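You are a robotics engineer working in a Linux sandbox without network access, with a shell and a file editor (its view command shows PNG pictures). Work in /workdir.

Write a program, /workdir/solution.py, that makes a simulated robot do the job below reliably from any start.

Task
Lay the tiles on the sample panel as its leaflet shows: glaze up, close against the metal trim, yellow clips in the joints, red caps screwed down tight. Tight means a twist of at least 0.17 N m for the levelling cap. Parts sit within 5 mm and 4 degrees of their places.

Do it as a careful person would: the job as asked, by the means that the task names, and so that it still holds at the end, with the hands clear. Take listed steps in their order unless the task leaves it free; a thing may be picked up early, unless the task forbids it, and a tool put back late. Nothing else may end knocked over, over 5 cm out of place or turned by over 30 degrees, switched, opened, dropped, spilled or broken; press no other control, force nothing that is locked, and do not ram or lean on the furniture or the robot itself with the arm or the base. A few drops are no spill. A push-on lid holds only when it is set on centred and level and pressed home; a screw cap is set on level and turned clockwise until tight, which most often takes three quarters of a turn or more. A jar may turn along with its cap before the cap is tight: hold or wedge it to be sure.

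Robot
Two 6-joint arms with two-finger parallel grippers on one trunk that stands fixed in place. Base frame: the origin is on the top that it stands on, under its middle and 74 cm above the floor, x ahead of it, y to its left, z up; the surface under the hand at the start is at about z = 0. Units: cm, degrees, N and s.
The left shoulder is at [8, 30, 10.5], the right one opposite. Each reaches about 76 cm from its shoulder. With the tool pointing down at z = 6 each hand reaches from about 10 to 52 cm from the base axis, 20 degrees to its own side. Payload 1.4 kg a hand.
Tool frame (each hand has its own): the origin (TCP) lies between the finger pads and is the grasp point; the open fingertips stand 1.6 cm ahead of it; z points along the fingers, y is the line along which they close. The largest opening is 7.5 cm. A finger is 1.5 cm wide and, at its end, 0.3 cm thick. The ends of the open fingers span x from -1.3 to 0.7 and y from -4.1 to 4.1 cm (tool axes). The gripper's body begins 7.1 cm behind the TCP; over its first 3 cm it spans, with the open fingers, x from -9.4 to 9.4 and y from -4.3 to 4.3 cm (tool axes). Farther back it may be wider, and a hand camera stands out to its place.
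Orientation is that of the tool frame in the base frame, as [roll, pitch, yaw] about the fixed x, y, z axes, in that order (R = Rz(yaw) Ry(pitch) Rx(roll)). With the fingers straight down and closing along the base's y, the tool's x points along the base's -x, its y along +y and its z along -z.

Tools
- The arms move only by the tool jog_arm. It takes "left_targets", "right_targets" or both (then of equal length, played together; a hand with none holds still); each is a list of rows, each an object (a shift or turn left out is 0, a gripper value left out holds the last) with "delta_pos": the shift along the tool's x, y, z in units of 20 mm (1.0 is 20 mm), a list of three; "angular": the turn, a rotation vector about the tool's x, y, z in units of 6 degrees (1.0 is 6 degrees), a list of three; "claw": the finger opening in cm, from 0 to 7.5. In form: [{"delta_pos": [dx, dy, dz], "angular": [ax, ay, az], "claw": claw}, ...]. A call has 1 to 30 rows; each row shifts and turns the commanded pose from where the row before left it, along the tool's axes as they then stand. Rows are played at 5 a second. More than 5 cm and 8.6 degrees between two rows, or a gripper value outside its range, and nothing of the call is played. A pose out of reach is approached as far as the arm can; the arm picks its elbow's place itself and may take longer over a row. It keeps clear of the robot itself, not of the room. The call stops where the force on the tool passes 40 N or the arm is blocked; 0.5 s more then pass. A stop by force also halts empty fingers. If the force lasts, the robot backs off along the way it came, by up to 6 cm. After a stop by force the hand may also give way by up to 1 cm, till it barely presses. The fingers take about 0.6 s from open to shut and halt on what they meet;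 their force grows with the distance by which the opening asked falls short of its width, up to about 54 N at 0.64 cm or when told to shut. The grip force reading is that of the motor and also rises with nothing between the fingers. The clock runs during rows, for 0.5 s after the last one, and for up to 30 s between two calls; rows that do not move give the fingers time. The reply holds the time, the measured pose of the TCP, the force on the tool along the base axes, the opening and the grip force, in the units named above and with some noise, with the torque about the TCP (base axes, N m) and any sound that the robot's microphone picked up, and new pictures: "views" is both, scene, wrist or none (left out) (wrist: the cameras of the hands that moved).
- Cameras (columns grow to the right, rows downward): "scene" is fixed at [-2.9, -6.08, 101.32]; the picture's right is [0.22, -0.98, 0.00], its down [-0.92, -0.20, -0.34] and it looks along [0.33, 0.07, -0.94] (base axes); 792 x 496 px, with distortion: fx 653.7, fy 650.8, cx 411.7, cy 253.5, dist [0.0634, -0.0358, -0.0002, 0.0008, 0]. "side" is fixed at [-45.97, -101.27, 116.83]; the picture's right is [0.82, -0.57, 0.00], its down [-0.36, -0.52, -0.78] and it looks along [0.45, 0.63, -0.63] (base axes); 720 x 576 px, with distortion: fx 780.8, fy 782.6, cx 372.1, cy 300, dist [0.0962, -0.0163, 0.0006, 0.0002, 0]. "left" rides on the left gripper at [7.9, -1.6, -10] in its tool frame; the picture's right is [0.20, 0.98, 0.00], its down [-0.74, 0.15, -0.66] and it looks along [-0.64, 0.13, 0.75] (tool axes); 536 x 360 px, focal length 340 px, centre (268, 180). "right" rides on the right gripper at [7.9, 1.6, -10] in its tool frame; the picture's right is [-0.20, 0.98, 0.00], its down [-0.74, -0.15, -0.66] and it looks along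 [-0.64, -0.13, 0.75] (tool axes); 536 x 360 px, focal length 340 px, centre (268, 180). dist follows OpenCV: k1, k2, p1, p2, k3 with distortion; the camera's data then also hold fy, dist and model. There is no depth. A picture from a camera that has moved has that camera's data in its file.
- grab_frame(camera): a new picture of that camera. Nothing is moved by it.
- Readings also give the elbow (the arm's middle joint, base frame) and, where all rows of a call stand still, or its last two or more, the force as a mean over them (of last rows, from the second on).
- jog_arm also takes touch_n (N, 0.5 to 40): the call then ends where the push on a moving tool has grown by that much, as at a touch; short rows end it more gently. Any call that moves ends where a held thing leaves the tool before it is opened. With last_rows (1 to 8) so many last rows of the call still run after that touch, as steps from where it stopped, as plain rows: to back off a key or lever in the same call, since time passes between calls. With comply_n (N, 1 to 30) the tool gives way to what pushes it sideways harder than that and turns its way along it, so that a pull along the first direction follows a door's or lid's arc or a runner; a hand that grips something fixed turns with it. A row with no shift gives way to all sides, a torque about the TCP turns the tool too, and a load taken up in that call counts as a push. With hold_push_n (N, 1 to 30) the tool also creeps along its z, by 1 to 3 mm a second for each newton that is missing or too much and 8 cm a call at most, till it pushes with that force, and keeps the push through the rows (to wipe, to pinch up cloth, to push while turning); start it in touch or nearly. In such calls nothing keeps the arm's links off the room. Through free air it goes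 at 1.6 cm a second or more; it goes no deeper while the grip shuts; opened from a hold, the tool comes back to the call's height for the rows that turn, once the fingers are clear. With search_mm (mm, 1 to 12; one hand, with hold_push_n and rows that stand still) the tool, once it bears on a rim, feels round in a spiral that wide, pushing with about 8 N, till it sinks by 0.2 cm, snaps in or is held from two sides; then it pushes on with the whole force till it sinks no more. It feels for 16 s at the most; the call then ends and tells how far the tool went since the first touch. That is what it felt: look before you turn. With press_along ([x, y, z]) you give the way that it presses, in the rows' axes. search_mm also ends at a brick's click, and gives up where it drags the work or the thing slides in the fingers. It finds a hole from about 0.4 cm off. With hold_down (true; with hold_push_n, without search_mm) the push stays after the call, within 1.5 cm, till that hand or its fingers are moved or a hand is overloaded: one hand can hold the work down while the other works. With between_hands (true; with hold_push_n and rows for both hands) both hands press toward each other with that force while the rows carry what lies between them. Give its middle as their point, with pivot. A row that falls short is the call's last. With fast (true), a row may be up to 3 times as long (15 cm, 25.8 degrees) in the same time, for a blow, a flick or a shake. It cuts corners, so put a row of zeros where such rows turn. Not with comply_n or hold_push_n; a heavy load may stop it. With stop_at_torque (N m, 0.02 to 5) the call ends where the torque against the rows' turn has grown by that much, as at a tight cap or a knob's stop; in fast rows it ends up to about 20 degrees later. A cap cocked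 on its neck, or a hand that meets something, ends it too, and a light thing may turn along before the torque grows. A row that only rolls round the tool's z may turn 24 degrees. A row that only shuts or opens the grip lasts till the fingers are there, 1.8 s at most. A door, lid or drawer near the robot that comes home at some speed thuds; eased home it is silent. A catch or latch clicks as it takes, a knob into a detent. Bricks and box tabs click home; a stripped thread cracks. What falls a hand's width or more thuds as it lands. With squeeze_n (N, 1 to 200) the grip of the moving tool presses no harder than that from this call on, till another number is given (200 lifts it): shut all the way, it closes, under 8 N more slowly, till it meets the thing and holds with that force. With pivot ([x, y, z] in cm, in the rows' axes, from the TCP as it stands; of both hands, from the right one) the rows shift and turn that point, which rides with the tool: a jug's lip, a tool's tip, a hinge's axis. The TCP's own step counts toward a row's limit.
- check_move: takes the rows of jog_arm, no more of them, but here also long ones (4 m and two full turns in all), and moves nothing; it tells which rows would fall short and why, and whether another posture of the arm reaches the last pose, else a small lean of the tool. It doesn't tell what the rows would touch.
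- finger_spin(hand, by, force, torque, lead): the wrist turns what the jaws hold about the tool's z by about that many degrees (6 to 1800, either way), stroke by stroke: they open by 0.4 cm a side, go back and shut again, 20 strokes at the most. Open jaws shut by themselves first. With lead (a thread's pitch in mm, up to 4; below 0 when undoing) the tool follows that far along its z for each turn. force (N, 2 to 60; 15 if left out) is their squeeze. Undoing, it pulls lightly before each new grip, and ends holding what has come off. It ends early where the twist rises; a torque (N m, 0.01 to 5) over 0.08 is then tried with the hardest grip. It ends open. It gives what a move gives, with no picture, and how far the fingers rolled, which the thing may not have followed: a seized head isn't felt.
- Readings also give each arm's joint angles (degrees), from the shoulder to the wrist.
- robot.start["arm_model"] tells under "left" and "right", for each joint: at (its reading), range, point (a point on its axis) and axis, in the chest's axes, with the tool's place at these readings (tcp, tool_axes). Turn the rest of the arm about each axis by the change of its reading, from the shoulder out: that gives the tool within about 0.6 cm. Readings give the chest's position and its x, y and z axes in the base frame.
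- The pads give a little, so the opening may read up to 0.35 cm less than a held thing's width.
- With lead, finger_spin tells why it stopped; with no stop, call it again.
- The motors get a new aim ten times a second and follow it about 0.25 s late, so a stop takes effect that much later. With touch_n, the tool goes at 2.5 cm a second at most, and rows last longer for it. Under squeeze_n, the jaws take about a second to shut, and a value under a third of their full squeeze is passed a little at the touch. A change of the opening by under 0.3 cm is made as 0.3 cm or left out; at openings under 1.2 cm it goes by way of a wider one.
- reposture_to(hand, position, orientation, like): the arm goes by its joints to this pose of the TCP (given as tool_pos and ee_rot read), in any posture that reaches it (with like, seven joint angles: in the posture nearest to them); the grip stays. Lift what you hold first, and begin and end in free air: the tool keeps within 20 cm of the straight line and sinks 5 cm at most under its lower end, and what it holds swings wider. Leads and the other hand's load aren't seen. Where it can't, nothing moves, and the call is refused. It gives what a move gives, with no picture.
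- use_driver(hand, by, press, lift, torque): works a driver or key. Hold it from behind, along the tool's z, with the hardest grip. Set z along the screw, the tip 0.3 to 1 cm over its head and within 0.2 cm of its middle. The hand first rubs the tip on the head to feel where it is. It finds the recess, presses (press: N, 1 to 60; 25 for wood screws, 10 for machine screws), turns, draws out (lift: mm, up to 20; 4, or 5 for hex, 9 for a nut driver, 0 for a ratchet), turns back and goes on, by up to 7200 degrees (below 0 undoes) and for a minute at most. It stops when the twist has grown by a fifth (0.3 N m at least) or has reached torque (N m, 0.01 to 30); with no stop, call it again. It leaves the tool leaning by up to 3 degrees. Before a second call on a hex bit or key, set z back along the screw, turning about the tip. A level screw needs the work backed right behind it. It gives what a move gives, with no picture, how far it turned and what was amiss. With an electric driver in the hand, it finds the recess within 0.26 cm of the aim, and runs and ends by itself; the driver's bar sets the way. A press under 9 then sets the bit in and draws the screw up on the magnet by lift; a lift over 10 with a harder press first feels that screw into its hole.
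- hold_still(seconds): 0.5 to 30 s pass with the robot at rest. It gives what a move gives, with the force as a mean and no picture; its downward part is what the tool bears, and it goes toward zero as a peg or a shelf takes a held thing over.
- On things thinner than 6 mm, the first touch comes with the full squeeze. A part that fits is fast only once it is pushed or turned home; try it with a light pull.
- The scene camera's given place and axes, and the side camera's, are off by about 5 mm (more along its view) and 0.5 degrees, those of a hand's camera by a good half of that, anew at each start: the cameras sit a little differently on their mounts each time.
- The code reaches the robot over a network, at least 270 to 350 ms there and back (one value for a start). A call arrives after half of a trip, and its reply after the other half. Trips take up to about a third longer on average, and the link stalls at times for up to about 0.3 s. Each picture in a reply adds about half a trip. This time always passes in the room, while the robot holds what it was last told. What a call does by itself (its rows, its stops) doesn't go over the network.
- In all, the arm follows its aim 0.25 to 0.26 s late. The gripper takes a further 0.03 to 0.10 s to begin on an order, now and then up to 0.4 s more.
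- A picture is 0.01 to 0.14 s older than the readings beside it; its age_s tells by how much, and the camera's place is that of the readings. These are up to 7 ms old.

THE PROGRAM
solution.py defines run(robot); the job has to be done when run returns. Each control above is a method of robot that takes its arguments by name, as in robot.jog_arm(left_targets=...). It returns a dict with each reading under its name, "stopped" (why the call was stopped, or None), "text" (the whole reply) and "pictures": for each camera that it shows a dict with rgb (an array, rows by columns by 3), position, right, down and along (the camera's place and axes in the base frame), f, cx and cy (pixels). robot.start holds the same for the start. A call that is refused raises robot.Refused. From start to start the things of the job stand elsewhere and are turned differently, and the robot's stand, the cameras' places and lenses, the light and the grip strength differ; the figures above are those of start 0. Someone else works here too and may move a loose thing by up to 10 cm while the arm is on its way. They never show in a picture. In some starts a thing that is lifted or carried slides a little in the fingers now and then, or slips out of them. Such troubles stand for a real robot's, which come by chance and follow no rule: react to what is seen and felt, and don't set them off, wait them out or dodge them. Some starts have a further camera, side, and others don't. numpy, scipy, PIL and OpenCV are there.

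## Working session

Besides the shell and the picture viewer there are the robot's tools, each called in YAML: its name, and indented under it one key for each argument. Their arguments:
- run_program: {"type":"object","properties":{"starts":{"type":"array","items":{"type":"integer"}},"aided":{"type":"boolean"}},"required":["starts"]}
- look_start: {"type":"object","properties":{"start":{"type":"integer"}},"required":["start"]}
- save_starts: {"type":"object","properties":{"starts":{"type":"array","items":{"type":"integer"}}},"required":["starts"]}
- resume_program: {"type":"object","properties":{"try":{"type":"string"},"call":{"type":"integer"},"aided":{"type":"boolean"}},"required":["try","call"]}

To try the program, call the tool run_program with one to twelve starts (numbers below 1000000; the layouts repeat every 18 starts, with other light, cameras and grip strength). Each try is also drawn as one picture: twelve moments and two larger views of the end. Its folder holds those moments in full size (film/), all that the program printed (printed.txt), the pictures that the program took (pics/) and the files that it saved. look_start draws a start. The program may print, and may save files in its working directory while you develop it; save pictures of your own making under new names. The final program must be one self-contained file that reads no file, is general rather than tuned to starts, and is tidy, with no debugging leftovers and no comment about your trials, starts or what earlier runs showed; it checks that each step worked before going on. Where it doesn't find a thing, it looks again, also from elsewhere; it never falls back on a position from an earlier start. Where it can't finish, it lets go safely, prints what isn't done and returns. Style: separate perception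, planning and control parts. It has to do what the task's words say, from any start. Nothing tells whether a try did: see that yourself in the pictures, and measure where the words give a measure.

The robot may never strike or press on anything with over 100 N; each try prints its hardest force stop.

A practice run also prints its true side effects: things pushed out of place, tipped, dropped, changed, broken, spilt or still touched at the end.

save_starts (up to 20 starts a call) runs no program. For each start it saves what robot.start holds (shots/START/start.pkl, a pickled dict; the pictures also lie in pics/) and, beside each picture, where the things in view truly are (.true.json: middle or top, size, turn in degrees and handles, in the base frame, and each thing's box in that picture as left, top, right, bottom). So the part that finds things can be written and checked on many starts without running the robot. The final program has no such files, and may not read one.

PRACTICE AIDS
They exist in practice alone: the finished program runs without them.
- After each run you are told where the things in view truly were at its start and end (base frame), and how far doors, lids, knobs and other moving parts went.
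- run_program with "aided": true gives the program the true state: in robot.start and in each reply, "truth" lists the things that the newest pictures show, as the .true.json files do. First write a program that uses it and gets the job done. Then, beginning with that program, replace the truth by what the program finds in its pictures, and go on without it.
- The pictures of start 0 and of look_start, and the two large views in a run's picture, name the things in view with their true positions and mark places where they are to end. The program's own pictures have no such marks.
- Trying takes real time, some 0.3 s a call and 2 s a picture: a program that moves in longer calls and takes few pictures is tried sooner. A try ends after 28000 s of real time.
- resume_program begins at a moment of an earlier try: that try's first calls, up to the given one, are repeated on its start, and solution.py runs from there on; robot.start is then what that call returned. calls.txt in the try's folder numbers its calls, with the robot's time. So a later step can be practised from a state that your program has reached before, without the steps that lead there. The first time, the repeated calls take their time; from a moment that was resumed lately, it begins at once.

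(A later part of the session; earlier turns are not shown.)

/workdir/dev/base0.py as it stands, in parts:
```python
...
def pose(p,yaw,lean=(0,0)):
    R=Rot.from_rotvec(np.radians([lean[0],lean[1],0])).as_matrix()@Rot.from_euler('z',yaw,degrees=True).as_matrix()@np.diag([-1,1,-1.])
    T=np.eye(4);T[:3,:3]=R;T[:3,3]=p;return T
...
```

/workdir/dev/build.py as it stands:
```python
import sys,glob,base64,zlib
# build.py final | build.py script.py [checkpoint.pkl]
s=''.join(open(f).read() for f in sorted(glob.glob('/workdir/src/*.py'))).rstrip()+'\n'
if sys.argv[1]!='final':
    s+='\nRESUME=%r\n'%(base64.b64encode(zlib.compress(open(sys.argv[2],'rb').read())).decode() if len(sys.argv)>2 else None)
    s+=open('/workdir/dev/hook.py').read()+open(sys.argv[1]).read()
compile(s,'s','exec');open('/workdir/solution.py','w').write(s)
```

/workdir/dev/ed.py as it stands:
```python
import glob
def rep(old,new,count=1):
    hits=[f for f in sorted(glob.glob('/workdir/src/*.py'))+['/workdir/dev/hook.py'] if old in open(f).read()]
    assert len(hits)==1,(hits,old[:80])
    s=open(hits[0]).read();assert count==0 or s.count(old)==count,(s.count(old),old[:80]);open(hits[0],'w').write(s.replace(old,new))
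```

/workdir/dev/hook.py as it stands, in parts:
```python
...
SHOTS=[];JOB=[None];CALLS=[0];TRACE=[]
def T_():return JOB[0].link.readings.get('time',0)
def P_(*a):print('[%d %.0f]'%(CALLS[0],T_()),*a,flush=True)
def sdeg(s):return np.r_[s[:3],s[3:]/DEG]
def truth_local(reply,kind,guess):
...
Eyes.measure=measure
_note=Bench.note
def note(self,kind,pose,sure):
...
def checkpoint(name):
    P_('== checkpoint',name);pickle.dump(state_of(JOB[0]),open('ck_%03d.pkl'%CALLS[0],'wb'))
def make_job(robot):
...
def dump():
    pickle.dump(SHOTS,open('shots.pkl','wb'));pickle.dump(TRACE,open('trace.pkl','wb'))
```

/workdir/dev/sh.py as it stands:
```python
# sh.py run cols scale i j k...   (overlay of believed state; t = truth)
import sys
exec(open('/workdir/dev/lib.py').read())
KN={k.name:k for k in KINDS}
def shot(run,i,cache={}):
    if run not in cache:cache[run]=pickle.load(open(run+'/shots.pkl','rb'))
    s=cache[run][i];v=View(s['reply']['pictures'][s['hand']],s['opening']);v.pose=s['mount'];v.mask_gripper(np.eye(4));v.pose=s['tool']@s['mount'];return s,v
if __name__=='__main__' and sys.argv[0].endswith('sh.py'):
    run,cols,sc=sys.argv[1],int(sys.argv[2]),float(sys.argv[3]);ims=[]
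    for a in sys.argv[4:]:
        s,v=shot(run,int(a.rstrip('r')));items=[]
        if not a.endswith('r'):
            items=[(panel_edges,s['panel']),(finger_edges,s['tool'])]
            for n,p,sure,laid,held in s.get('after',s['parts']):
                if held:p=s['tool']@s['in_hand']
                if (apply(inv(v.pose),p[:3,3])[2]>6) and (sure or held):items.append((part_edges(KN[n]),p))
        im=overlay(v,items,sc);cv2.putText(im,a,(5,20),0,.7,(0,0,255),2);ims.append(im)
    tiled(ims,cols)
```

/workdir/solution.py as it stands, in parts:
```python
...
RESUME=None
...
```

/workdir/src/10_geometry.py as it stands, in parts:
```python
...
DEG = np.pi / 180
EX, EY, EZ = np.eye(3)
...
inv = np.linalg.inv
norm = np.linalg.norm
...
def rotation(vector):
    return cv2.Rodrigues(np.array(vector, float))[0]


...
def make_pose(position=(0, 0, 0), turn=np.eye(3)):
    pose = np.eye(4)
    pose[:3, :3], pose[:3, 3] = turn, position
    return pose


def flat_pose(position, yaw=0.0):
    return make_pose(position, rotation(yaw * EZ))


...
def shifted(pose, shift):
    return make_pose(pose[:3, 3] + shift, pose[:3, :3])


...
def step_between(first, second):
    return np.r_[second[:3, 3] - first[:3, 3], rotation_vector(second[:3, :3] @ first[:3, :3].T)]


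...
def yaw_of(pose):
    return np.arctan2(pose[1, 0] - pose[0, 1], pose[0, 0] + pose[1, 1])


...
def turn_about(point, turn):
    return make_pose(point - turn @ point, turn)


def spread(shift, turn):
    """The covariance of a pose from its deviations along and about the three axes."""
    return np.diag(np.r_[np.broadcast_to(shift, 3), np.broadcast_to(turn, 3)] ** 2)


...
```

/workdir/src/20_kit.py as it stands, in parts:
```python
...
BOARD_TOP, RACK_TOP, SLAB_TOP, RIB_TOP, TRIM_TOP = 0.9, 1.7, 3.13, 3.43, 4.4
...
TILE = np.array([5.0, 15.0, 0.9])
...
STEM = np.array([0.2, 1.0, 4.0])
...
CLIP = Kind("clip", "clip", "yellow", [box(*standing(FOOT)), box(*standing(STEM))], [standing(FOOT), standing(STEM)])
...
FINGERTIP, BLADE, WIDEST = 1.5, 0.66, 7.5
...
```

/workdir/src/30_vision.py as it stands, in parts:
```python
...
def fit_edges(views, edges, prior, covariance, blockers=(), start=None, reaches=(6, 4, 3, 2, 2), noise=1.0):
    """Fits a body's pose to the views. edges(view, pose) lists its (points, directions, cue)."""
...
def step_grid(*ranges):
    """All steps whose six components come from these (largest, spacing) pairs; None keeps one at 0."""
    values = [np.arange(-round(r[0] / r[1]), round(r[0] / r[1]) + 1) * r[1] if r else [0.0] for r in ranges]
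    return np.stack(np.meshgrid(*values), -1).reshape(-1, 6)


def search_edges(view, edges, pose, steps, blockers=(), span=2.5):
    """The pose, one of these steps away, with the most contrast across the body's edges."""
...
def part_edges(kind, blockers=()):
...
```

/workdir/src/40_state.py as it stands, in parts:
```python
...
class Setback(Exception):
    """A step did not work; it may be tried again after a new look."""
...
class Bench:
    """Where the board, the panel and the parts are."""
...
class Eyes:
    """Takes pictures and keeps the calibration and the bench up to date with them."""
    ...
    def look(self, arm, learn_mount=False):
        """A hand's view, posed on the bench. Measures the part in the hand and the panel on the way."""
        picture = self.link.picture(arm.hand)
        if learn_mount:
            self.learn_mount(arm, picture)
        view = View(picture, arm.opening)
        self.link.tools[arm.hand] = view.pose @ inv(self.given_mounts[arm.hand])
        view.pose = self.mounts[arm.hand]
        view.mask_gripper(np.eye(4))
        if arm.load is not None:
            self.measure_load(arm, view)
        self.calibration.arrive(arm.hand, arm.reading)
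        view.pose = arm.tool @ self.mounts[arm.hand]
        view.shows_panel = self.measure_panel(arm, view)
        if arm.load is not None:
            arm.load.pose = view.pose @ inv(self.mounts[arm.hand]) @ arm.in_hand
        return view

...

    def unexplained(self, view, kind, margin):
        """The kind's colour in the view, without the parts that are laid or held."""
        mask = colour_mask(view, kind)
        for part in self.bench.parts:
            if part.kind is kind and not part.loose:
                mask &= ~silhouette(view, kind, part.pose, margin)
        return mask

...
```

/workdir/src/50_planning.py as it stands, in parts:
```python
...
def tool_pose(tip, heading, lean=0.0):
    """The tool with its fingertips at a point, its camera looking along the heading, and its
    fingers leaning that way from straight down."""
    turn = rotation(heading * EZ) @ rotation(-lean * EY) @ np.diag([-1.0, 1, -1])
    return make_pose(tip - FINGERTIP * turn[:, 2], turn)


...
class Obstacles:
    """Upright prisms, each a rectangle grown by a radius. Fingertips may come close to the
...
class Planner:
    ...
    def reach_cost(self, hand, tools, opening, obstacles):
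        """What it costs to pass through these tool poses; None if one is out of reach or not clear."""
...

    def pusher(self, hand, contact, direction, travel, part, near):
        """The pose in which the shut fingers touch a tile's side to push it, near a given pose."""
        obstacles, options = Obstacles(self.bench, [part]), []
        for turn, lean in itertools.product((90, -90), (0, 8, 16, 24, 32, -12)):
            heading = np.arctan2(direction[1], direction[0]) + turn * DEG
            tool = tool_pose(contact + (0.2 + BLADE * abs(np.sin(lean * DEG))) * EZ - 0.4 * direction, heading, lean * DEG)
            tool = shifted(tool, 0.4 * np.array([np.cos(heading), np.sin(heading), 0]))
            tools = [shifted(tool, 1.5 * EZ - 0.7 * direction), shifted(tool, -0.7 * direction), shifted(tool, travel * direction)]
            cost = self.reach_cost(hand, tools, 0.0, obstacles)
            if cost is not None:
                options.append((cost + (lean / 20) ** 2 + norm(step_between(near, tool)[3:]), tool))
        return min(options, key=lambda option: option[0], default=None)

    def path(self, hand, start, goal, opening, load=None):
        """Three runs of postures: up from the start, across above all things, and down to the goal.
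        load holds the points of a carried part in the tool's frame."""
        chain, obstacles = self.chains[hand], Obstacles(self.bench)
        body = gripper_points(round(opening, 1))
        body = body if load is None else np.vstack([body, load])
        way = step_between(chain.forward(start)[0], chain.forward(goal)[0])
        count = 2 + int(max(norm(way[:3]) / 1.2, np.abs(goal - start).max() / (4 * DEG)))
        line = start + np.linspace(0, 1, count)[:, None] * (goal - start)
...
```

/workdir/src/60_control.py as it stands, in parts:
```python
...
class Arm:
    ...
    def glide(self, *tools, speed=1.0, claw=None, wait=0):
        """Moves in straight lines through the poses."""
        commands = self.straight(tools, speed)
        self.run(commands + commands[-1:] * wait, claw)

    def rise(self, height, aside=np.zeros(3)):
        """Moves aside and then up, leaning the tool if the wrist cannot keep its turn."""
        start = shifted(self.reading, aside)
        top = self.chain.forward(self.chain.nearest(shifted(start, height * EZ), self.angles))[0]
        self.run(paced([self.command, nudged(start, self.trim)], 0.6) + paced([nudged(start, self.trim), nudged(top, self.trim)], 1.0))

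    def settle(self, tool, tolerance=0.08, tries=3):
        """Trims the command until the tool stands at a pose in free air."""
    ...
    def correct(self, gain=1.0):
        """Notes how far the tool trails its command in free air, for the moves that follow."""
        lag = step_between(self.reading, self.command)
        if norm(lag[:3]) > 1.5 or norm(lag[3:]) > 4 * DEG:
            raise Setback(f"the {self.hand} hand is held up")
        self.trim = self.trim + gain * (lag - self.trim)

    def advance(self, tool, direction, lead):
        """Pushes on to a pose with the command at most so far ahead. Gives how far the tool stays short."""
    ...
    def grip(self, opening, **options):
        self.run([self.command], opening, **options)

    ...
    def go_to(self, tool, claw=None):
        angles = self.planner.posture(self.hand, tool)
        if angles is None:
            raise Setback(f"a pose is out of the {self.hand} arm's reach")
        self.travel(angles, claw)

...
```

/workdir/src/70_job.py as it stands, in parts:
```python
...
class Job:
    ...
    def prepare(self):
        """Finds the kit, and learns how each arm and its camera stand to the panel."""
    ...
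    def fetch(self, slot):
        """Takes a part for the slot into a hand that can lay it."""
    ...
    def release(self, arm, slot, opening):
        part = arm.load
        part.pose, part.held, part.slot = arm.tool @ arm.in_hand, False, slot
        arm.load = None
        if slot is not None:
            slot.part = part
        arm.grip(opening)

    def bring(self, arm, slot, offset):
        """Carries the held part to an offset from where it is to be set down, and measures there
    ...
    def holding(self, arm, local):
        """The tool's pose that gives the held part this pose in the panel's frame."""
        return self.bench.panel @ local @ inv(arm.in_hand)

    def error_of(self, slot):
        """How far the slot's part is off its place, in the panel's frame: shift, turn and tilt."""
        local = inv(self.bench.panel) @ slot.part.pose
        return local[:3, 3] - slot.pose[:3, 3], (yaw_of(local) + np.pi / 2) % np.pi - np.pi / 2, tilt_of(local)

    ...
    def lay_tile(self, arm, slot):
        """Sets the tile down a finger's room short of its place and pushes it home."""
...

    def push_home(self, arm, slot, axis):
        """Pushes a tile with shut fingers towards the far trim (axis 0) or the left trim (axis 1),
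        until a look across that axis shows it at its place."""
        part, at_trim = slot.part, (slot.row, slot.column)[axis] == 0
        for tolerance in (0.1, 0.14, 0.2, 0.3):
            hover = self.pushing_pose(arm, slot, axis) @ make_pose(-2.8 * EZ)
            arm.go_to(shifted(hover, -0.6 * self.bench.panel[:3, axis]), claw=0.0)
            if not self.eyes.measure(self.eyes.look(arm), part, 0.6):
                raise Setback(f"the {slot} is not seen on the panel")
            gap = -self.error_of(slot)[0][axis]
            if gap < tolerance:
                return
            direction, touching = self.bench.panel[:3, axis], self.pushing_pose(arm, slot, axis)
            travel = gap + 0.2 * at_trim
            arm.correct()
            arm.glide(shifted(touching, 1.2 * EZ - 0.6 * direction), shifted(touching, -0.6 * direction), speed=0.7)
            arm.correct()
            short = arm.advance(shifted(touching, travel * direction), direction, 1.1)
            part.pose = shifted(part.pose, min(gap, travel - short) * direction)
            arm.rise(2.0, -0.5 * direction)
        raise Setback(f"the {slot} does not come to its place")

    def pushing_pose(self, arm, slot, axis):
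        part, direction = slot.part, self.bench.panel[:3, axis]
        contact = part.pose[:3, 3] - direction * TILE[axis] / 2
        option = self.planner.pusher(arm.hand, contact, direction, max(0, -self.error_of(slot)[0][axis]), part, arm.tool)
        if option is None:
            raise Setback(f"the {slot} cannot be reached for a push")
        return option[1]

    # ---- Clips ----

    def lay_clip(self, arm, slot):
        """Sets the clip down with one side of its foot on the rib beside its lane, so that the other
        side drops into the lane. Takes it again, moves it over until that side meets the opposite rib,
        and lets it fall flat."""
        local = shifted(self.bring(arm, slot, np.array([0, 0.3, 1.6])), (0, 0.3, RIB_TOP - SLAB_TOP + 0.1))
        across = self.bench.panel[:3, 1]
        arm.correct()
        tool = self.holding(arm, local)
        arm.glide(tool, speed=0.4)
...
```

```bash
cd /workdir && cat runs/012_start0/printed.txt | cut -c1-200 | sed -n 8,88p | sed 's/  */ /g'
```

```text
[18 48] look#6 l
[18 48] measure green tile True 91/91 d [ 0.1 0.17 -0.09 0.19 -0.06 0.58] est-true [-0.03 0.35 -0.14] true [-17.5 12.2 2.2] yaw -90 tilt 0 
[25 64] look#7 l panel 169/186 corr [0.14 0.25 0.02 0.14 0.58 0.14] | held 56/56 d [-0.1 -0.01 0.01 -0.24 -0.36 0.02] est-true [-0.01 0. -0.09] true [-3.7 -8.1 5.5] yaw 90 tilt 1
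[28 69] relax lag [ 0.15 0.17 -0.06 0.64 -0.27 0.05] F [0.4, -0.6, 0.2] load at [-3.79 -8.3 3.45]
[33 75] look#8 l panel 321/324 corr [ 0.11 0.07 -0.07 0.17 0.1 0.02]
[33 75] measure green tile True 60/60 d [ 0.17 -0.42 -0.02 -0.06 0.17 -0.09] est-true [ 0.03 -0.49 -0.04] true [-3.7 -8.3 3.9] yaw 90 tilt 0 ERR [-1.14 -1.26 -0.02] -0.3 0.2
[38 84] advance short 0.11 lag [ 1.3 -0.02 -0.33 -0.57 -1.92 0.09] F [-3.5, 0.1, 0.6]
[41 88] look#9 l panel 325/340 corr [ 0.13 0. 0.03 -0.01 0.01 -0.03]
[41 88] measure green tile True 50/59 d [ 0.01 -0.6 0.07 1.6 -0.46 0.57] est-true [-0.03 -1.3 0.03] true [-2.5 -8.1 3.9] yaw 90 tilt 0 ERR [ 0. -1.86 0.05] 0.3 1.6
[43 93] look#10 l panel 194/195 corr [ 0.09 0.12 -0.06 -0.05 -0.15 -0.12]
[43 93] measure green tile True 73/90 d [-0.01 0.62 -0.04 -1.47 0.15 -0.38] est-true [-0.04 -0.67 -0.01] true [-2.5 -8.1 3.9] yaw 90 tilt 0 ERR [-0.01 -1.24 0.01] -0.1 0.2
[46 100] advance short -0.15 lag [ 0.09 1.01 -0.29 1.85 0.17 0.25] F [0.5, -1.9, 1.1]
[49 104] look#11 l panel 207/207 corr [-0. -0.01 -0.06 -0.02 -0. 0.08]
[49 104] measure green tile True 86/86 d [-0.02 0.04 0.01 -0.01 -0.09 0.04] est-true [-0.06 0.11 -0. ] true [-2.5 -7.6 3.9] yaw 90 tilt 0 ERR [-0.03 0.04 0.02] -0.1 0.2
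[49 104] == checkpoint green tile of row 1, left
[52 116] look#12 r
[52 116] measure white tile True 99/100 d [-0.26 0.64 -0.05 0.29 0.01 0.33] est-true [-0.12 0.22 -0.1 ] true [ -1.1 -42.8 2.2] yaw -90 tilt 0 
[58 127] look#13 r panel 154/198 corr [ 0.14 -0.09 -0.02 -0.28 0.14 0.05] | held 60/68 d [-0.17 -0.01 -0.12 0.73 0.56 0.32] est-true [ 0.02 0.21 -0.04] true [ -3.8 -24. 4.9] yaw -90 tilt 1
[61 132] relax lag [ 0.06 0.22 0.26 0.66 -0.61 0.13] F [2.0, 1.3, -0.9] load at [ -3.7 -23.42 3.84]
[66 138] look#14 r panel 238/274 corr [ 0.13 0.07 0.11 -0.02 -0.02 -0.08]
[66 138] measure white tile True 65/67 d [ 0.04 -0.01 -0. 0. 0.02 0.41] est-true [-0.02 0.12 -0.02] true [ -3.7 -23.7 3.9] yaw -90 tilt 0 ERR [-1.19 -0.75 -0. ] 0.3 0.0
[69 145] advance short -0.02 lag [ 0.66 0.01 -0.4 0.01 -0.73 0.05] F [-1.4, -0.7, 0.4]
[72 150] look#15 r panel 227/264 corr [-0.04 0.22 0.04 -0.08 0. 0.21]
[72 150] measure white tile True 69/72 d [ 0.03 -0.06 0.01 -0.06 -0.1 -0.22] est-true [-0. 0.06 -0.01] true [ -2.5 -23.7 3.9] yaw -90 tilt 0 ERR [ 0.03 -0.81 0.01] 0.1 0.1
[74 154] look#16 r
[74 154] measure white tile True 77/78 d [-0.05 -0.09 -0.06 -0.01 0.14 0.11] est-true [-0.05 -0.02 -0.07] true [ -2.5 -23.7 3.9] yaw -90 tilt 0 ERR [-0.02 -0.89 -0.05] 0.2 0.1
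[78 161] advance short -0.05 lag [ 0.08 0.76 -0.32 0.58 0.02 0.12] F [-2.1, -1.5, -0.5]
[81 166] look#17 r
[81 166] measure white tile True 75/77 d [ 0.01 -0.33 0.03 -0.02 -0.04 -0.17] est-true [-0.04 -0.06 -0.05] true [ -2.5 -23.1 3.9] yaw -90 tilt 0 ERR [-0.01 -0.33 -0.03] 0.0 0.1
[84 171] advance short -0.03 lag [-0.13 0.4 -0.12 -0.1 0.19 0.11] F [-0.4, -0.5, -0.3]
[87 175] look#18 r
[87 175] measure white tile True 76/76 d [-0.11 -0.19 -0. 0.02 -0. 0.31] est-true [-0.15 0.08 -0.05] true [ -2.5 -23.1 3.9] yaw -90 tilt 0 ERR [-0.12 -0.19 -0.03] 0.3 0.1
[87 175] == checkpoint white tile of row 1, right
[90 185] look#19 l panel 270/279 corr [ 0.07 0.14 -0.03 0.29 0.21 0.12]
[90 185] detect clip [19.16 18.41 0.47] tilt 17 est-true [ 0.28 0.02 -0.12] true [-29.2 -6.9 2.5] yaw 113 tilt 16
[90 185] detect clip [23.55 28.17 0.9 ] tilt 0 est-true [0.17 0.16 0. ] true [-24.1 2.7 2.9] yaw -90 tilt 0
[92 189] look#20 l panel 145/155 corr [ 0.14 -0.1 0.11 -0.14 -0.15 0.02]
[92 189] detect clip [18.88 18.05 0.37] tilt 16 est-true [ 0.04 -0.36 -0.21] true [-29.2 -6.9 2.5] yaw 113 tilt 16
[92 189] detect clip [24.67 22.94 0.89] tilt 0 est-true [ 0.08 -0.07 -0.01] true [-22.9 -2.3 2.9] yaw -28 tilt 0
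[94 195] look#21 l
[94 195] detect clip [19.68 35.82 0.82] tilt 1 est-true [-0.28 0.31 -0.08] true [-27.5 10.2 2.9] yaw 61 tilt 0
[96 201] look#22 l panel 109/117 corr [ 0.06 0.11 -0.02 -0.09 0.02 0.2 ]
[96 201] measure clip True 63/89 d [-0.01 0.12 0.01 0.11 -0.01 -0.79] est-true [0.07 0.05 0. ] true [-22.9 -2.3 2.9] yaw -28 tilt 0 
[103 213] look#23 l panel 263/293 corr [ 0.03 -0.14 0. 0.05 0.01 -0.29] | held 59/70 d [-0.04 0.02 -0.28 -0.05 -0.95 -0.07] est-true [-0.02 0.09 0.2 ] true [-7.8 -4.6 7.1] yaw -90 tilt 1
[107 218] look#24 l panel 269/296 corr [ 0.12 0.07 -0.01 -0.02 0.01 0.11]
[111 223] look#25 l panel 265/289 corr [ 0.14 0.05 -0. -0.02 0.09 0.06]
[114 229] advance short 0.05 lag [ 0.38 -0.01 -0.11 -0.1 -0.59 0.06] F [-3.0, 1.0, -0.5]
[116 232] advance short 1.05 lag [ 1.65 -0.05 -0.04 -0.42 -3.14 -0.03] F [-3.3, 0.3, 0.0]
[118 235] look#26 l panel 302/336 corr [ 0.29 0.03 0.04 -0.08 -0.12 0.15]
[118 235] measure clip True 47/48 d [ 0.07 -0.01 0. -0.04 0.05 -0.11] est-true [-0. 0.09 0.03] true [-6. -4.7 5.1] yaw -90 tilt 0 ERR [-0.82 -0.01 0. ] -0.1 0.1
[118 235] == checkpoint clip of row 1, left
[120 242] look#27 l
[120 242] measure clip True 84/89 d [-0.02 -0. 0.07 -0.35 0.2 -0.15] est-true [-0.28 0.33 -0.01] true [-27.5 10.2 2.9] yaw 61 tilt 0 
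[127 256] look#28 l panel 233/256 corr [ 0.06 0.18 -0.16 0.35 0.2 0.08] | held 67/71 d [ 0.1 0.02 -0.29 -0.09 -1.56 -0.22] est-true [-0.06 0.1 0.23] true [ -7.7 -19.3 7. ] yaw -89 tilt 1
[131 262] look#29 l panel 246/268 corr [ 0.11 0.04 -0. 0. 0.01 -0. ]
[135 267] look#30 l panel 232/258 corr [ 0.15 0.06 -0.02 -0.03 0.07 0.04]
[137 271] advance short -0.04 lag [ 0.1 0.04 -0.26 0.1 -0.03 -0.16] F [-2.5, 2.5, -1.6]
[141 277] advance short 0.08 lag [ 0.63 0.06 -0.29 -0.28 -0.9 -0.15] F [-2.7, 0.7, -0.1]
[143 279] look#31 l panel 231/284 corr [ 0.06 0.07 -0.09 0.13 0.33 -0.01]
[143 279] measure clip True 43/50 d [-0.05 -0. 0. -0.04 -0.11 -0.32] est-true [ 0.04 -0. 0.03] true [ -5.2 -19.9 5.1] yaw -90 tilt 0 ERR [ 0.02 -0. 0. ] -0.3 0.1
[143 279] == checkpoint clip of row 1, right
[145 283] look#32 l
[145 283] measure white tile True 96/99 d [-0.2 0.07 0.42 0.32 -0.06 0.27] est-true [-0.1 -0.31 0.37] true [-17.5 -42.8 2.2] yaw -90 tilt 0 
[152 298] look#33 l panel 91/125 corr [ 0.15 -0.02 0.05 -0.1 0.07 -0.23] | held 57/66 d [-0.41 -0. -0.08 -0.54 -0.21 -0.05] est-true [ 0. -0.31 -0.02] true [-9. -8.1 5.9] yaw -90 tilt 1
[155 303] relax lag [ 0.26 -0.08 -0.48 -0.29 -0.64 -0.02] F [0.0, -0.8, 2.4] load at [-9.16 -8.3 3.76]
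[160 309] look#34 l panel 198/206 corr [ 0.12 0.1 -0.07 0.1 0.11 0.31]
[160 309] measure white tile True 58/58 d [ 0.03 -0.16 0.17 0.91 -1.58 0.04] est-true [-0.17 -0.49 0.15] true [-9. -8. 3.9] yaw -90 tilt 0 ERR [-1.33 -0.95 0.17] -0.1 1.8
[163 316] advance short -0.01 lag [ 0.63 -0.05 -0.38 -0.21 -0.73 -0.15] F [-1.1, -1.6, 0.7]
[166 320] look#35 l panel 223/225 corr [ 0.09 -0.01 -0.03 0. 0.05 -0.01]
[166 320] measure white tile True 50/51 d [-0.18 0.3 0.01 -0.14 -0.11 2.02] est-true [-0.12 -0.39 0.16] true [-7.9 -7.8 3.9] yaw -88 tilt 0 ERR [-0.18 -0.65 0.18] 2.0 1.9
[170 328] advance short 0.02 lag [ 0.46 -0.07 -0.22 -0.16 -0.49 -0.28] F [-0.8, -0.4, 0.1]
[173 332] look#36 l panel 220/221 corr [ 0.15 0.05 -0.04 -0.04 0.05 -0.05]
[173 332] measure white tile True 52/52 d [-0.04 -0.15 -0.02 0.31 0.08 0.14] est-true [-0.11 -0.54 0.15] true [-7.8 -7.8 3.9] yaw -88 tilt 0 ERR [-0.06 -0.81 0.17] 2.1 1.9
[175 336] look#37 l panel 197/203 corr [-0.03 -0.15 0.02 0.06 -0.07 -0.16]
[175 336] measure white tile True 80/84 d [ 0.09 0.56 -0.16 -1.18 1.4 -0.52] est-true [-0.01 0.02 -0.01] true [-7.8 -7.8 3.9] yaw -88 tilt 0 ERR [ 0.02 -0.25 0.01] 1.6 0.2
[182 347] advance short 0.06 lag [ 0.04 1.23 -0.19 1.98 -0.05 0.07] F [-0.2, -3.7, -0.6]
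[185 351] look#38 l panel 165/168 corr [ 0.07 0.17 0.02 -0.02 -0.13 0.15]
[185 351] measure white tile True 79/79 d [-0.19 -0.14 0.22 0.12 -2.46 -0.05] est-true [-0.22 0.02 0.21] true [-7.8 -7.7 3.9] yaw -88 tilt 0 ERR [-0.17 -0.14 0.23] 1.5 2.7
[188 357] advance short 0.05 lag [-0.03 0.6 -0.28 0.92 -0.16 0.2 ] F [2.5, -3.0, 1.9]
[191 362] look#39 l panel 199/204 corr [-0.04 0.06 -0.01 0.04 0.05 0.06]
[191 362] measure white tile True 81/81 d [-0.02 -0.15 0.03 -0.02 0.12 0.04] est-true [-0.24 0.02 0.24] true [-7.8 -7.7 3.9] yaw -88 tilt 0 ERR [-0.19 -0.15 0.26] 1.6 2.5
```

```bash
cd /workdir && python dev/sh.py runs/012_start0 3 1 24 25 26 38 41 42 43 44 45
```

```text
(no output)
```

View /workdir/dev/m.png

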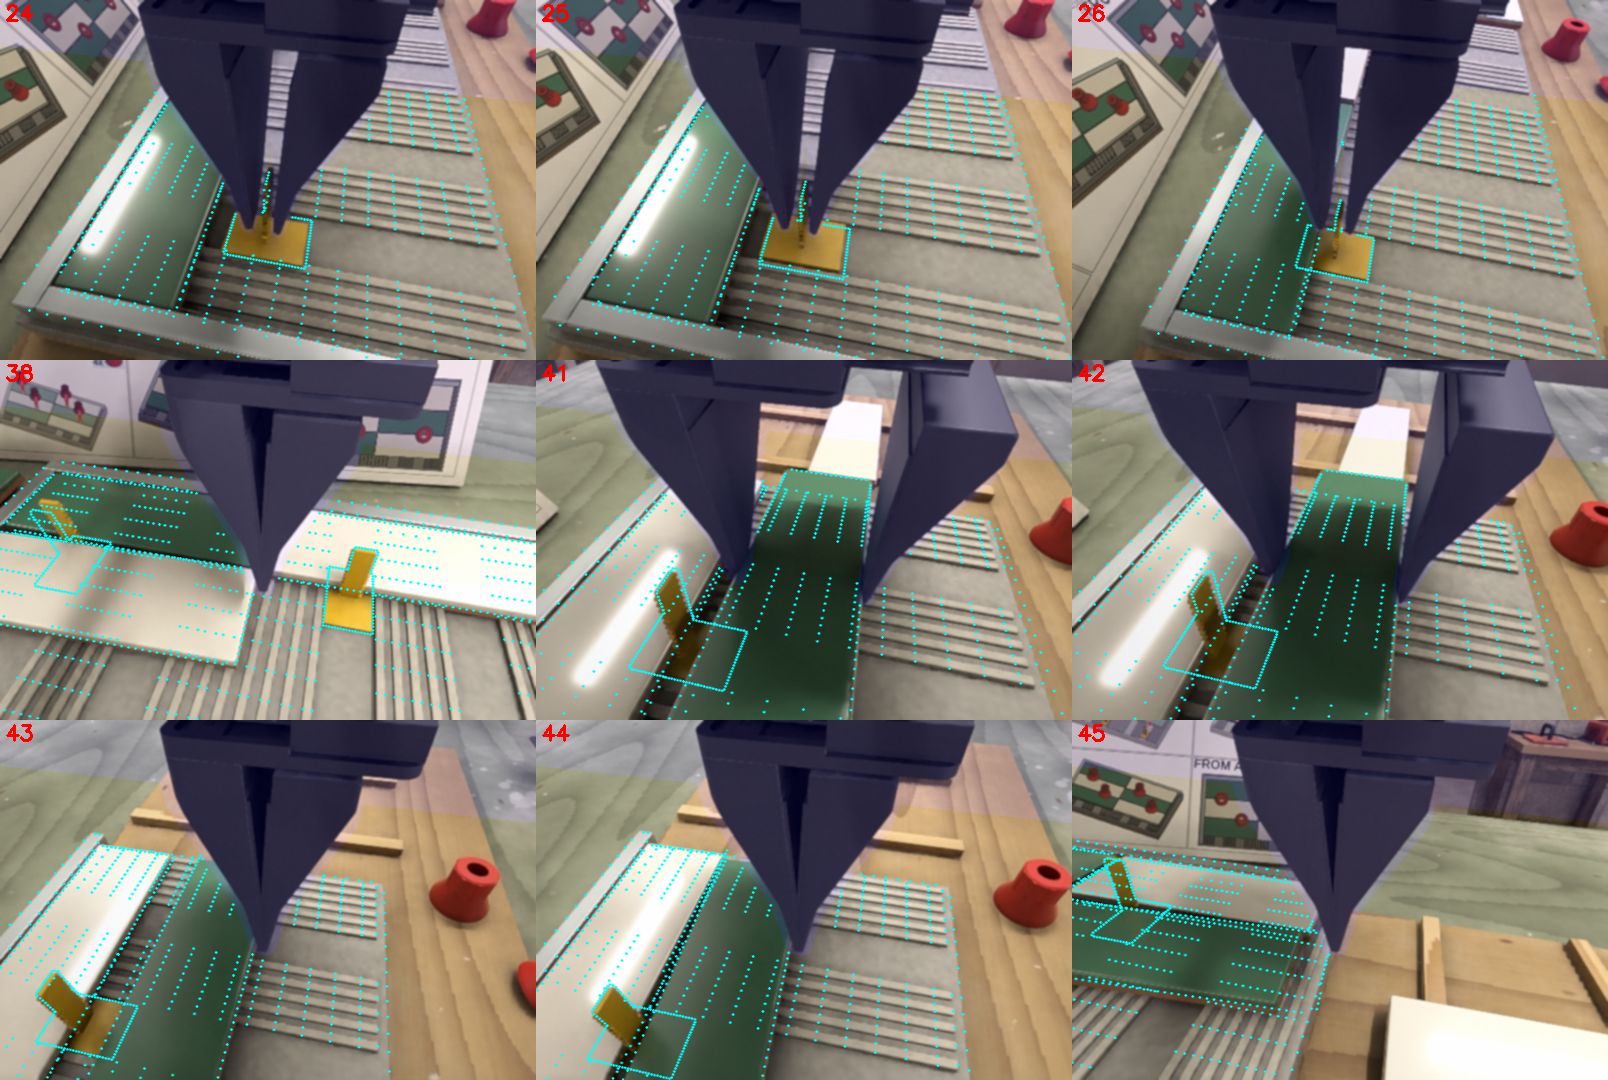

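```bash
cd /workdir && cat > dev/t.py <<'E'
exec(open('/workdir/dev/lib.py').read())
S=pickle.load(open('runs/012_start0/shots.pkl','rb'));T={e[0]:e for e in pickle.load(open('runs/012_start0/trace.pkl','rb'))}
def rd(r,h):
    e=np.array(r[h+'_ee_rot'])*DEG;return make_pose(r[h+'_tool_pos'],rotation(e[2]*EZ)@rotation(e[1]*EY)@rotation(e[0]*EX))
for i,s in enumerate(S[:32]):
    r=T[s['call']-1][3];h=s['hand'];d=step_between(np.eye(4),inv(rd(r,h))@s['reading']);print(i,h,d[:3],d[3:]/DEG)
print({k:v for k,v in s['reply']['pictures'][h].items() if k!='rgb'},list(s['reply']))
print(r['text'][:900])
E
python dev/t.py
```

```text
0 right [-0.02  0.04  0.  ] [0.05 0.03 0.02]
1 right [-0.08 -0.06  0.03] [ 0.09 -0.06  0.05]
2 right [-0.03  0.04  0.02] [ 0.   -0.    0.01]
3 left [-0.01  0.07 -0.  ] [-0.01 -0.01 -0.06]
4 left [-0.03  0.07  0.05] [0.07 0.02 0.02]
5 left [ 0.02 -0.01 -0.01] [-0.1  -0.03 -0.07]
6 left [0.14 0.01 0.  ] [-0.01 -0.04 -0.07]
7 left [0.05 0.13 0.  ] [0.07 0.04 0.03]
8 left [0.05 0.14 0.01] [0.09 0.03 0.01]
9 left [0.03 0.14 0.  ] [ 0.01 -0.04  0.01]
10 left [-0.01  0.02  0.02] [-0.02  0.   -0.02]
11 left [-0.    0.    0.04] [ 0.02  0.01 -0.08]
12 right [-0.09 -0.09  0.02] [ 0.06 -0.02 -0.01]
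13 right [-0.11 -0.1  -0.  ] [ 0.02 -0.05  0.03]
14 right [-0.12 -0.08 -0.01] [-0.02 -0.09 -0.05]
15 right [-0.07 -0.07  0.03] [ 0.06 -0.02 -0.03]
16 right [0.03 0.03 0.01] [-0.    0.   -0.05]
17 right [0.03 0.02 0.01] [ 0.03  0.07 -0.03]
18 right [0.01 0.03 0.01] [-0.02  0.01 -0.04]
19 left [-0.01  0.06  0.02] [ 0.02  0.06 -0.01]
20 left [-0.01  0.1   0.02] [ 0.06 -0.02 -0.07]
21 left [ 0.1  -0.01  0.02] [ 0.   -0.1  -0.06]
22 left [-0.01  0.06  0.04] [ 0.02 -0.   -0.01]
23 left [0.03 0.12 0.05] [ 0.07 -0.03 -0.01]
24 left [ 0.04  0.12 -0.03] [ 0.03 -0.   -0.05]
25 left [0.01 0.14 0.  ] [ 0.09 -0.   -0.02]
26 left [ 0.03  0.2  -0.07] [-0.17 -0.06 -0.06]
27 left [ 0.07 -0.02 -0.01] [-0.02 -0.05 -0.06]
28 left [0.03 0.14 0.03] [ 0.04 -0.04 -0.01]
29 left [0.06 0.14 0.01] [ 0.05  0.   -0.02]
30 left [ 0.03  0.12 -0.01] [ 0.09 -0.03 -0.  ]
31 left [0.08 0.12 0.06] [ 0.25  0.11 -0.01]
{'position': array([39.75, 12.01, 18.75]), 'right': array([0.98, 0.22, 0.02]), 'down': array([ 0.15, -0.72,  0.68]), 'along': array([ 0.16, -0.66, -0.74]), 'f': 339.8, 'cx': 268.0, 'cy': 180.0, 'age_s': 0.042} ['stopped', 'text', 'taken', 'truth', 'pictures']
time: 279.2
left_tool_pos: [41.75, 3.96, 8.97]
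left_ee_rot: [178.2, 1.4, 91.0]
left_ft_force: [2.7, -1.4, 0.9]
left_torque: [-0.03, -0.01, -0.02]
left_grip_width: 0.87
left_grasp_force: 0.0
left_joint angles: [40.4, 46.9, 0.0, 46.5, 84.4, 90.1, -48.6]
left_elbow: [22.19, 16.2, 28.6]
right_tool_pos: [17.14, -51.25, 22.32]
right_ee_rot: [-179.6, 37.7, 118.1]
right_ft_force: [-1.1, -0.4, 0.6]
right_torque: [0.03, 0.02, -0.03]
right_grip_width: 0.0
right_grasp_force: 39.1
right_joint angles: [-62.1, -27.8, 0.0, 107.8, 62.3, 90.3, -0.2]
right_elbow: [1.19, -20.91, 33.89]
left joints allow a turn about the tool's z of: [70.0, -20.0]
chest position: [-0.01, -0.01, 10.51]
chest axes: [[1.0, 0.0, 0.0], [0.0, 1.0, 0.0], [0.0, 0.0, 1.0]]
```

```bash
cd /workdir && python - <<'E'
import sys;sys.path.insert(0,'/workdir/dev')
from ed import rep
rep('''        self.link.tools[arm.hand] = view.pose @ inv(self.given_mounts[arm.hand])
''','')
rep('''    def unexplained(self, view, kind, margin):''','''    def locate(self, view, part, within):
        """Measures a tile or clip that lies flat on the panel, up to so far along the panel's x and y
        from where it is thought to be. Gives the deviations that remain along these axes."""
        blockers, panel = self.bench.blockers(part), self.bench.panel
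        edges, axes = part_edges(part.kind, blockers), np.kron(np.eye(2), panel[:3, :3])
        steps = step_grid((within[0], 0.12), (within[1], 0.12), None, None, None, (6 * DEG, 1.5 * DEG)) @ axes.T
        doubt = spread((0.02 + 0.7 * within[0], 0.02 + 0.7 * within[1], 0.02), np.array([0.1, 0.1, 5]) * DEG)
        fits = [fit_edges([view], edges, start, axes @ doubt @ axes.T, blockers, reaches=(5, 4, 3, 2, 2))
                for start in (part.pose, search_edges(view, edges, part.pose, steps, blockers))]
        fit = view.part_fit = max(fits, key=lambda fit: fit.agreed)
        if fit.share < 0.55 or fit.agreed < 12:
            return np.full(2, np.inf)
        part.pose = flat_pose(np.r_[fit.pose[:2, 3], part.pose[2, 3]], yaw_of(fit.pose))
        return np.sqrt(np.diag(axes.T @ fit.covariance @ axes)[:2])

    def unexplained(self, view, kind, margin):''')
s=open('/workdir/src/50_planning.py').read()
a=s.index("    def pusher(");b=s.index("    def path(")
s=s[:a]+'''    def pusher(self, hand, part, contact, direction, travel, near):
        """The cost and the pose, near a given one, in which the shut fingers touch a part to push it.
        For a clip the fingertips lead, so that they meet its stem low down and do not tip it."""
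        obstacles, options = Obstacles(self.bench, [part]), []
        slant, height, thickness = (20 * DEG, 0.85, 0.3) if part.kind is CLIP else (0.0, 0.2, 0.38)
        for turn, lean in itertools.product((90, -90), (0, 8, 16, 24, 32, -12)):
            heading = np.arctan2(direction[1], direction[0]) + turn * DEG
            tip = contact + (height + BLADE * abs(np.sin(lean * DEG))) * EZ - thickness * direction
            tool = turn_about(tip, rotation(slant * np.cross(direction, EZ))) @ tool_pose(tip, heading, lean * DEG)
            tools = [shifted(tool, shift) for shift in (2.5 * EZ - 0.6 * direction, -0.6 * direction, travel * direction)]
            cost = self.reach_cost(hand, tools, 0.0, obstacles)
            if cost is not None:
                options.append((cost + (lean / 20) ** 2 + norm(step_between(near, tool)[3:]), tool))
        return min(options, key=lambda option: option[0], default=None)

'''+s[b:]
open('/workdir/src/50_planning.py','w').write(s)
s=open('/workdir/src/70_job.py').read()
a=s.index("    def push_home(")
s=s[:a]+'''    def push_home(self, arm, slot, axis):
        """Pushes a tile or clip with shut fingers towards the far trim (axis 0) or the left trim
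        (axis 1), until a look across that axis shows it at its place."""
        part, within = slot.part, ((0.6, 0.0), (0.25, 1.2))[axis]
        firm = part.kind is CLIP or (slot.row, slot.column)[axis] == 0
        for tolerance in (0.12, 0.16, 0.22, 0.3):
            direction, touching, _ = self.plan_push(arm, slot, axis)
            arm.go_to(shifted(touching, 2.5 * EZ - 0.6 * direction), claw=0.0)
            if self.eyes.locate(self.eyes.look(arm), part, within)[axis] > 0.08:
                raise Setback(f"the {slot} is not seen on the panel")
            direction, touching, gap = self.plan_push(arm, slot, axis)
            if gap < tolerance:
                return
            arm.correct()
            arm.glide(shifted(touching, 1.2 * EZ - 0.6 * direction), shifted(touching, -0.6 * direction), speed=0.7)
            arm.correct()
            short = arm.advance(shifted(touching, (gap + 0.2 * firm) * direction), direction, 0.5 if part.kind is CLIP else 1.2)
            part.pose = shifted(part.pose, min(-self.error_of(slot)[0][axis], gap + 0.2 * firm - short) * direction)
            arm.rise(2.0, -0.5 * direction)
        raise Setback(f"the {slot} does not come to its place")

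    def plan_push(self, arm, slot, axis):
        """The direction of a push, the tool's pose at first touch, and the way to go from there.
        A tile that lies askew is pushed nearer to the end that lags."""
        part, panel = slot.part, self.bench.panel
        shift, turn, _ = self.error_of(slot)
        gap, aside = -shift[axis], 0.0
        if part.kind.shape == "tile" and axis == 0 and abs(turn) > 1.2 * DEG:
            aside = np.clip(21 * turn / max(gap, 0.01), -5.5, 5.5)
        size = STEM if part.kind is CLIP else TILE
        contact = part.pose[:3, 3] + panel[:3, :3] @ rotation(turn * EZ) @ (aside * EY - np.eye(3)[axis] * size / 2)
        gap += aside * turn
        option = self.planner.pusher(arm.hand, part, contact, panel[:3, axis], max(0.0, gap), arm.tool)
        if option is None:
            raise Setback(f"the {slot} cannot be reached for a push")
        return panel[:3, axis], option[1], gap

    # ---- Clips ----

    def lay_clip(self, arm, slot):
        """Sets the clip down with one side of its foot on the rib beside its lane, so that the other
        side drops into the lane. Takes it again, moves it over until that side meets the opposite rib,
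        lets it fall flat, and pushes its foot under the tile."""
        local = shifted(self.bring(arm, slot, np.array([0, 0.3, 1.6])), (0, 0.3, RIB_TOP - SLAB_TOP + 0.1))
        across, tool = self.bench.panel[:3, 1], self.holding(arm, local)
        arm.correct()
        arm.glide(tool, speed=0.4)
        arm.settle(tool, 0.12, tries=1)
        self.release(arm, slot, 0.9)
        arm.grip(0.0)
        arm.glide(shifted(tool, -0.85 * across), shifted(tool, -0.45 * across), speed=0.25)
        arm.grip(1.4)
        slot.part.pose = self.bench.panel @ make_pose((local[0, 3], *slot.pose[1:3, 3]))
        arm.rise(2.4)
        self.push_home(arm, slot, 0)

    # ---- The whole ----

    def fill(self, slot):
        arm = self.fetch(slot)
        if slot.kind.shape == "tile":
            self.lay_tile(arm, slot)
        elif slot.kind is CLIP:
            self.lay_clip(arm, slot)


'''
open('/workdir/src/70_job.py','w').write(s)
rep('''_note=Bench.note''','''_locate=Eyes.locate
def locate(self,view,part,*a,**k):
    b=part.pose;sd=_locate(self,view,part,*a,**k);f=view.part_fit;SHOTS[-1]['after']=[(p.kind.name,p.pose.copy(),p.sure,p.slot is not None,p.held) for p in self.bench.parts];e=JOB[0].error_of(part.slot)
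    P_('  locate',part.kind.name,'sd',sd,'%d/%d'%(f.agreed,f.looked),'d',step_between(b,f.pose)[:2],truth_local(self.link.last,part.kind,f.pose),'ERR %s %.1f'%(e[0][:2],e[1]/DEG));return sd
Eyes.locate=locate
_note=Bench.note''')
rep("def P_(*a):print('[%d %.0f]'%(CALLS[0],T_()),*a,flush=True)","LOG=[]\ndef P_(*a):LOG.append(' '.join(('[%d %.0f] '%(CALLS[0],T_())+' '.join(map(str,a))).split()).replace('[ ','[').replace(' ]',']'))")
rep("    pickle.dump(SHOTS,","    open('log.txt','w').write('\\n'.join(LOG)+'\\n');print('\\n'.join(l[:150] for l in LOG[-2:]));pickle.dump(SHOTS,")
E
cat > dev/x1.py <<'E'
def run(robot):
    job=make_job(robot)
    try:
        if not RESUME:job.prepare();checkpoint('prepared')
        for slot in job.slots[:10]:
            if slot.part is None:job.fill(slot);checkpoint(str(slot))
    except Exception:P_(traceback.format_exc())
    dump()
E
python dev/build.py dev/x1.py
```

```text
(no output)
```

run_program:
  starts: [0,1]
  aided: true

```text
start 0: the program ran to its end; ended at 200 s after 101 calls; force stops 0; side effects: none; picture: runs/013_start0/film.png
truly, at the start (base frame, cm): tile sample panel middle [38.5, 9.5, 2.7], turned -90.0 degrees; green brick tile middle [46.0, 37.0, 2.2], turned -90.0 degrees; white brick tile middle [46.0, -18.0, 2.2], turned -90.0 degrees; white brick tile middle [37.8, -18.0, 2.2], turned -90.0 degrees; green brick tile middle [37.8, 37.0, 2.2], turned -90.0 degrees; green brick tile middle [29.6, 37.0, 2.2], turned -90.0 degrees; white brick tile middle [29.6, -18.0, 2.2], turned -90.0 degrees; levelling clip middle [19.6, 35.0, 2.9], turned 61.0 degrees; levelling clip middle [23.0, 27.5, 2.9], turned -90.0 degrees; levelling clip middle [24.2, 22.5, 2.9], turned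 -28.0 degrees; levelling clip middle [17.9, 17.9, 2.5], turned 113.0 degrees; levelling cap middle [18.3, 5.3, 2.1], turned -112.0 degrees; levelling cap middle [18.7, -2.3, 2.2], turned -138.0 degrees; levelling cap middle [23.0, -8.5, 2.4], turned -90.0 degrees; levelling cap middle [11.9, -15.2, 1.5], turned 164.0 degrees; tile sample kit board middle [34.5, 9.5, 0.9], turned -90.0 degrees
truly, at the end (base frame, cm): tile sample panel middle [38.5, 9.5, 2.7], turned -90.0 degrees; green brick tile middle [46.0, 37.0, 2.2], turned -90.0 degrees; white brick tile middle [44.4, 1.8, 3.9], turned -89.0 degrees; white brick tile middle [37.8, -18.0, 2.2], turned -90.0 degrees; green brick tile middle [37.8, 37.0, 2.2], turned -90.0 degrees; green brick tile middle [44.6, 17.2, 3.9], turned 90.0 degrees; white brick tile middle [29.6, -18.0, 2.2], turned -90.0 degrees; levelling clip middle [19.6, 35.0, 2.9], turned 61.0 degrees; levelling clip middle [23.0, 27.5, 2.9], turned -90.0 degrees; levelling clip middle [24.2, 22.5, 2.9], turned -28.0 degrees; levelling clip middle [17.9, 17.9, 2.5], turned 113.0 degrees; levelling cap middle [18.3, 5.3, 2.1], turned -112.0 degrees; levelling cap middle [18.7, -2.3, 2.2], turned -138.0 degrees; levelling cap middle [23.0, -8.5, 2.4], turned -90.0 degrees; levelling cap middle [11.9, -15.2, 1.5], turned 164.0 degrees; tile sample kit board middle [34.5, 9.5, 0.9], turned -90.0 degrees
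[100 197] advance short 0.02 lag [0.02 0.2 -0.13 -0.3 -0.05 0.09] F [-1.2, -0.7, 0.2]
[101 200] Traceback (most recent call last): File "solution.py", line 2008, in run if slot.part is None:job.fill(slot);checkpoint(str(slot)) ~~~~~~~~^

start 1: the program ran to its end; ended at 90 s after 40 calls; force stops 0; side effects: none; picture: runs/013_start1/film.png
truly, at the start (base frame, cm): tile sample panel middle [38.5, 9.5, 2.7], turned -90.0 degrees; green brick tile middle [46.0, 37.0, 2.2], turned -90.0 degrees; white brick tile middle [46.0, -18.0, 2.2], turned -90.0 degrees; white brick tile middle [37.8, -18.0, 2.2], turned -90.0 degrees; green brick tile middle [37.8, 37.0, 2.2], turned -90.0 degrees; green brick tile middle [29.6, 37.0, 2.2], turned -90.0 degrees; white brick tile middle [29.6, -18.0, 2.2], turned -90.0 degrees; levelling clip middle [22.6, 39.0, 2.9], turned 128.0 degrees; levelling clip middle [21.8, 31.0, 2.9], turned 168.0 degrees; levelling clip middle [15.2, 14.6, 2.0], turned 4.0 degrees; levelling clip middle [21.6, 14.3, 2.9], turned -166.0 degrees; levelling cap middle [21.6, 7.6, 2.4], turned 87.0 degrees; levelling cap middle [18.8, -2.7, 2.2], turned -149.0 degrees; levelling cap middle [23.3, -9.4, 2.4], turned 8.0 degrees; levelling cap middle [7.8, -9.5, 1.5], turned -79.0 degrees; tile sample kit board middle [34.5, 9.5, 0.9], turned -90.0 degrees
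truly, at the end (base frame, cm): tile sample panel middle [38.5, 9.5, 2.7], turned -90.0 degrees; green brick tile middle [46.0, 37.0, 2.2], turned -90.0 degrees; white brick tile middle [46.0, -18.0, 2.2], turned -90.0 degrees; white brick tile middle [37.8, -18.0, 2.2], turned -90.0 degrees; green brick tile middle [44.6, 16.5, 3.9], turned 90.0 degrees; green brick tile middle [29.6, 37.0, 2.2], turned -90.0 degrees; white brick tile middle [29.6, -18.0, 2.2], turned -90.0 degrees; levelling clip middle [22.6, 39.0, 2.9], turned 128.0 degrees; levelling clip middle [21.8, 31.0, 2.9], turned 168.0 degrees; levelling clip middle [15.2, 14.6, 2.0], turned 4.0 degrees; levelling clip middle [21.6, 14.3, 2.9], turned -166.0 degrees; levelling cap middle [21.6, 7.6, 2.4], turned 87.0 degrees; levelling cap middle [18.8, -2.7, 2.2], turned -149.0 degrees; levelling cap middle [23.3, -9.4, 2.4], turned 8.0 degrees; levelling cap middle [7.8, -9.5, 1.5], turned -79.0 degrees; tile sample kit board middle [34.5, 9.5, 0.9], turned -90.0 degrees
[40 89] locate green tile sd [inf inf] 19/48 d [0.03 0.] est-true [0. -0.07 -0.01] true [-2.5 -8.3 3.9] yaw 90 tilt 0 ERR [0. -0.84] -0.8
[40 89] Traceback (most recent call last): File "solution.py", line 2008, in run if slot.part is None:job.fill(slot);checkpoint(str(slot)) ~~~~~~~~^^^
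```

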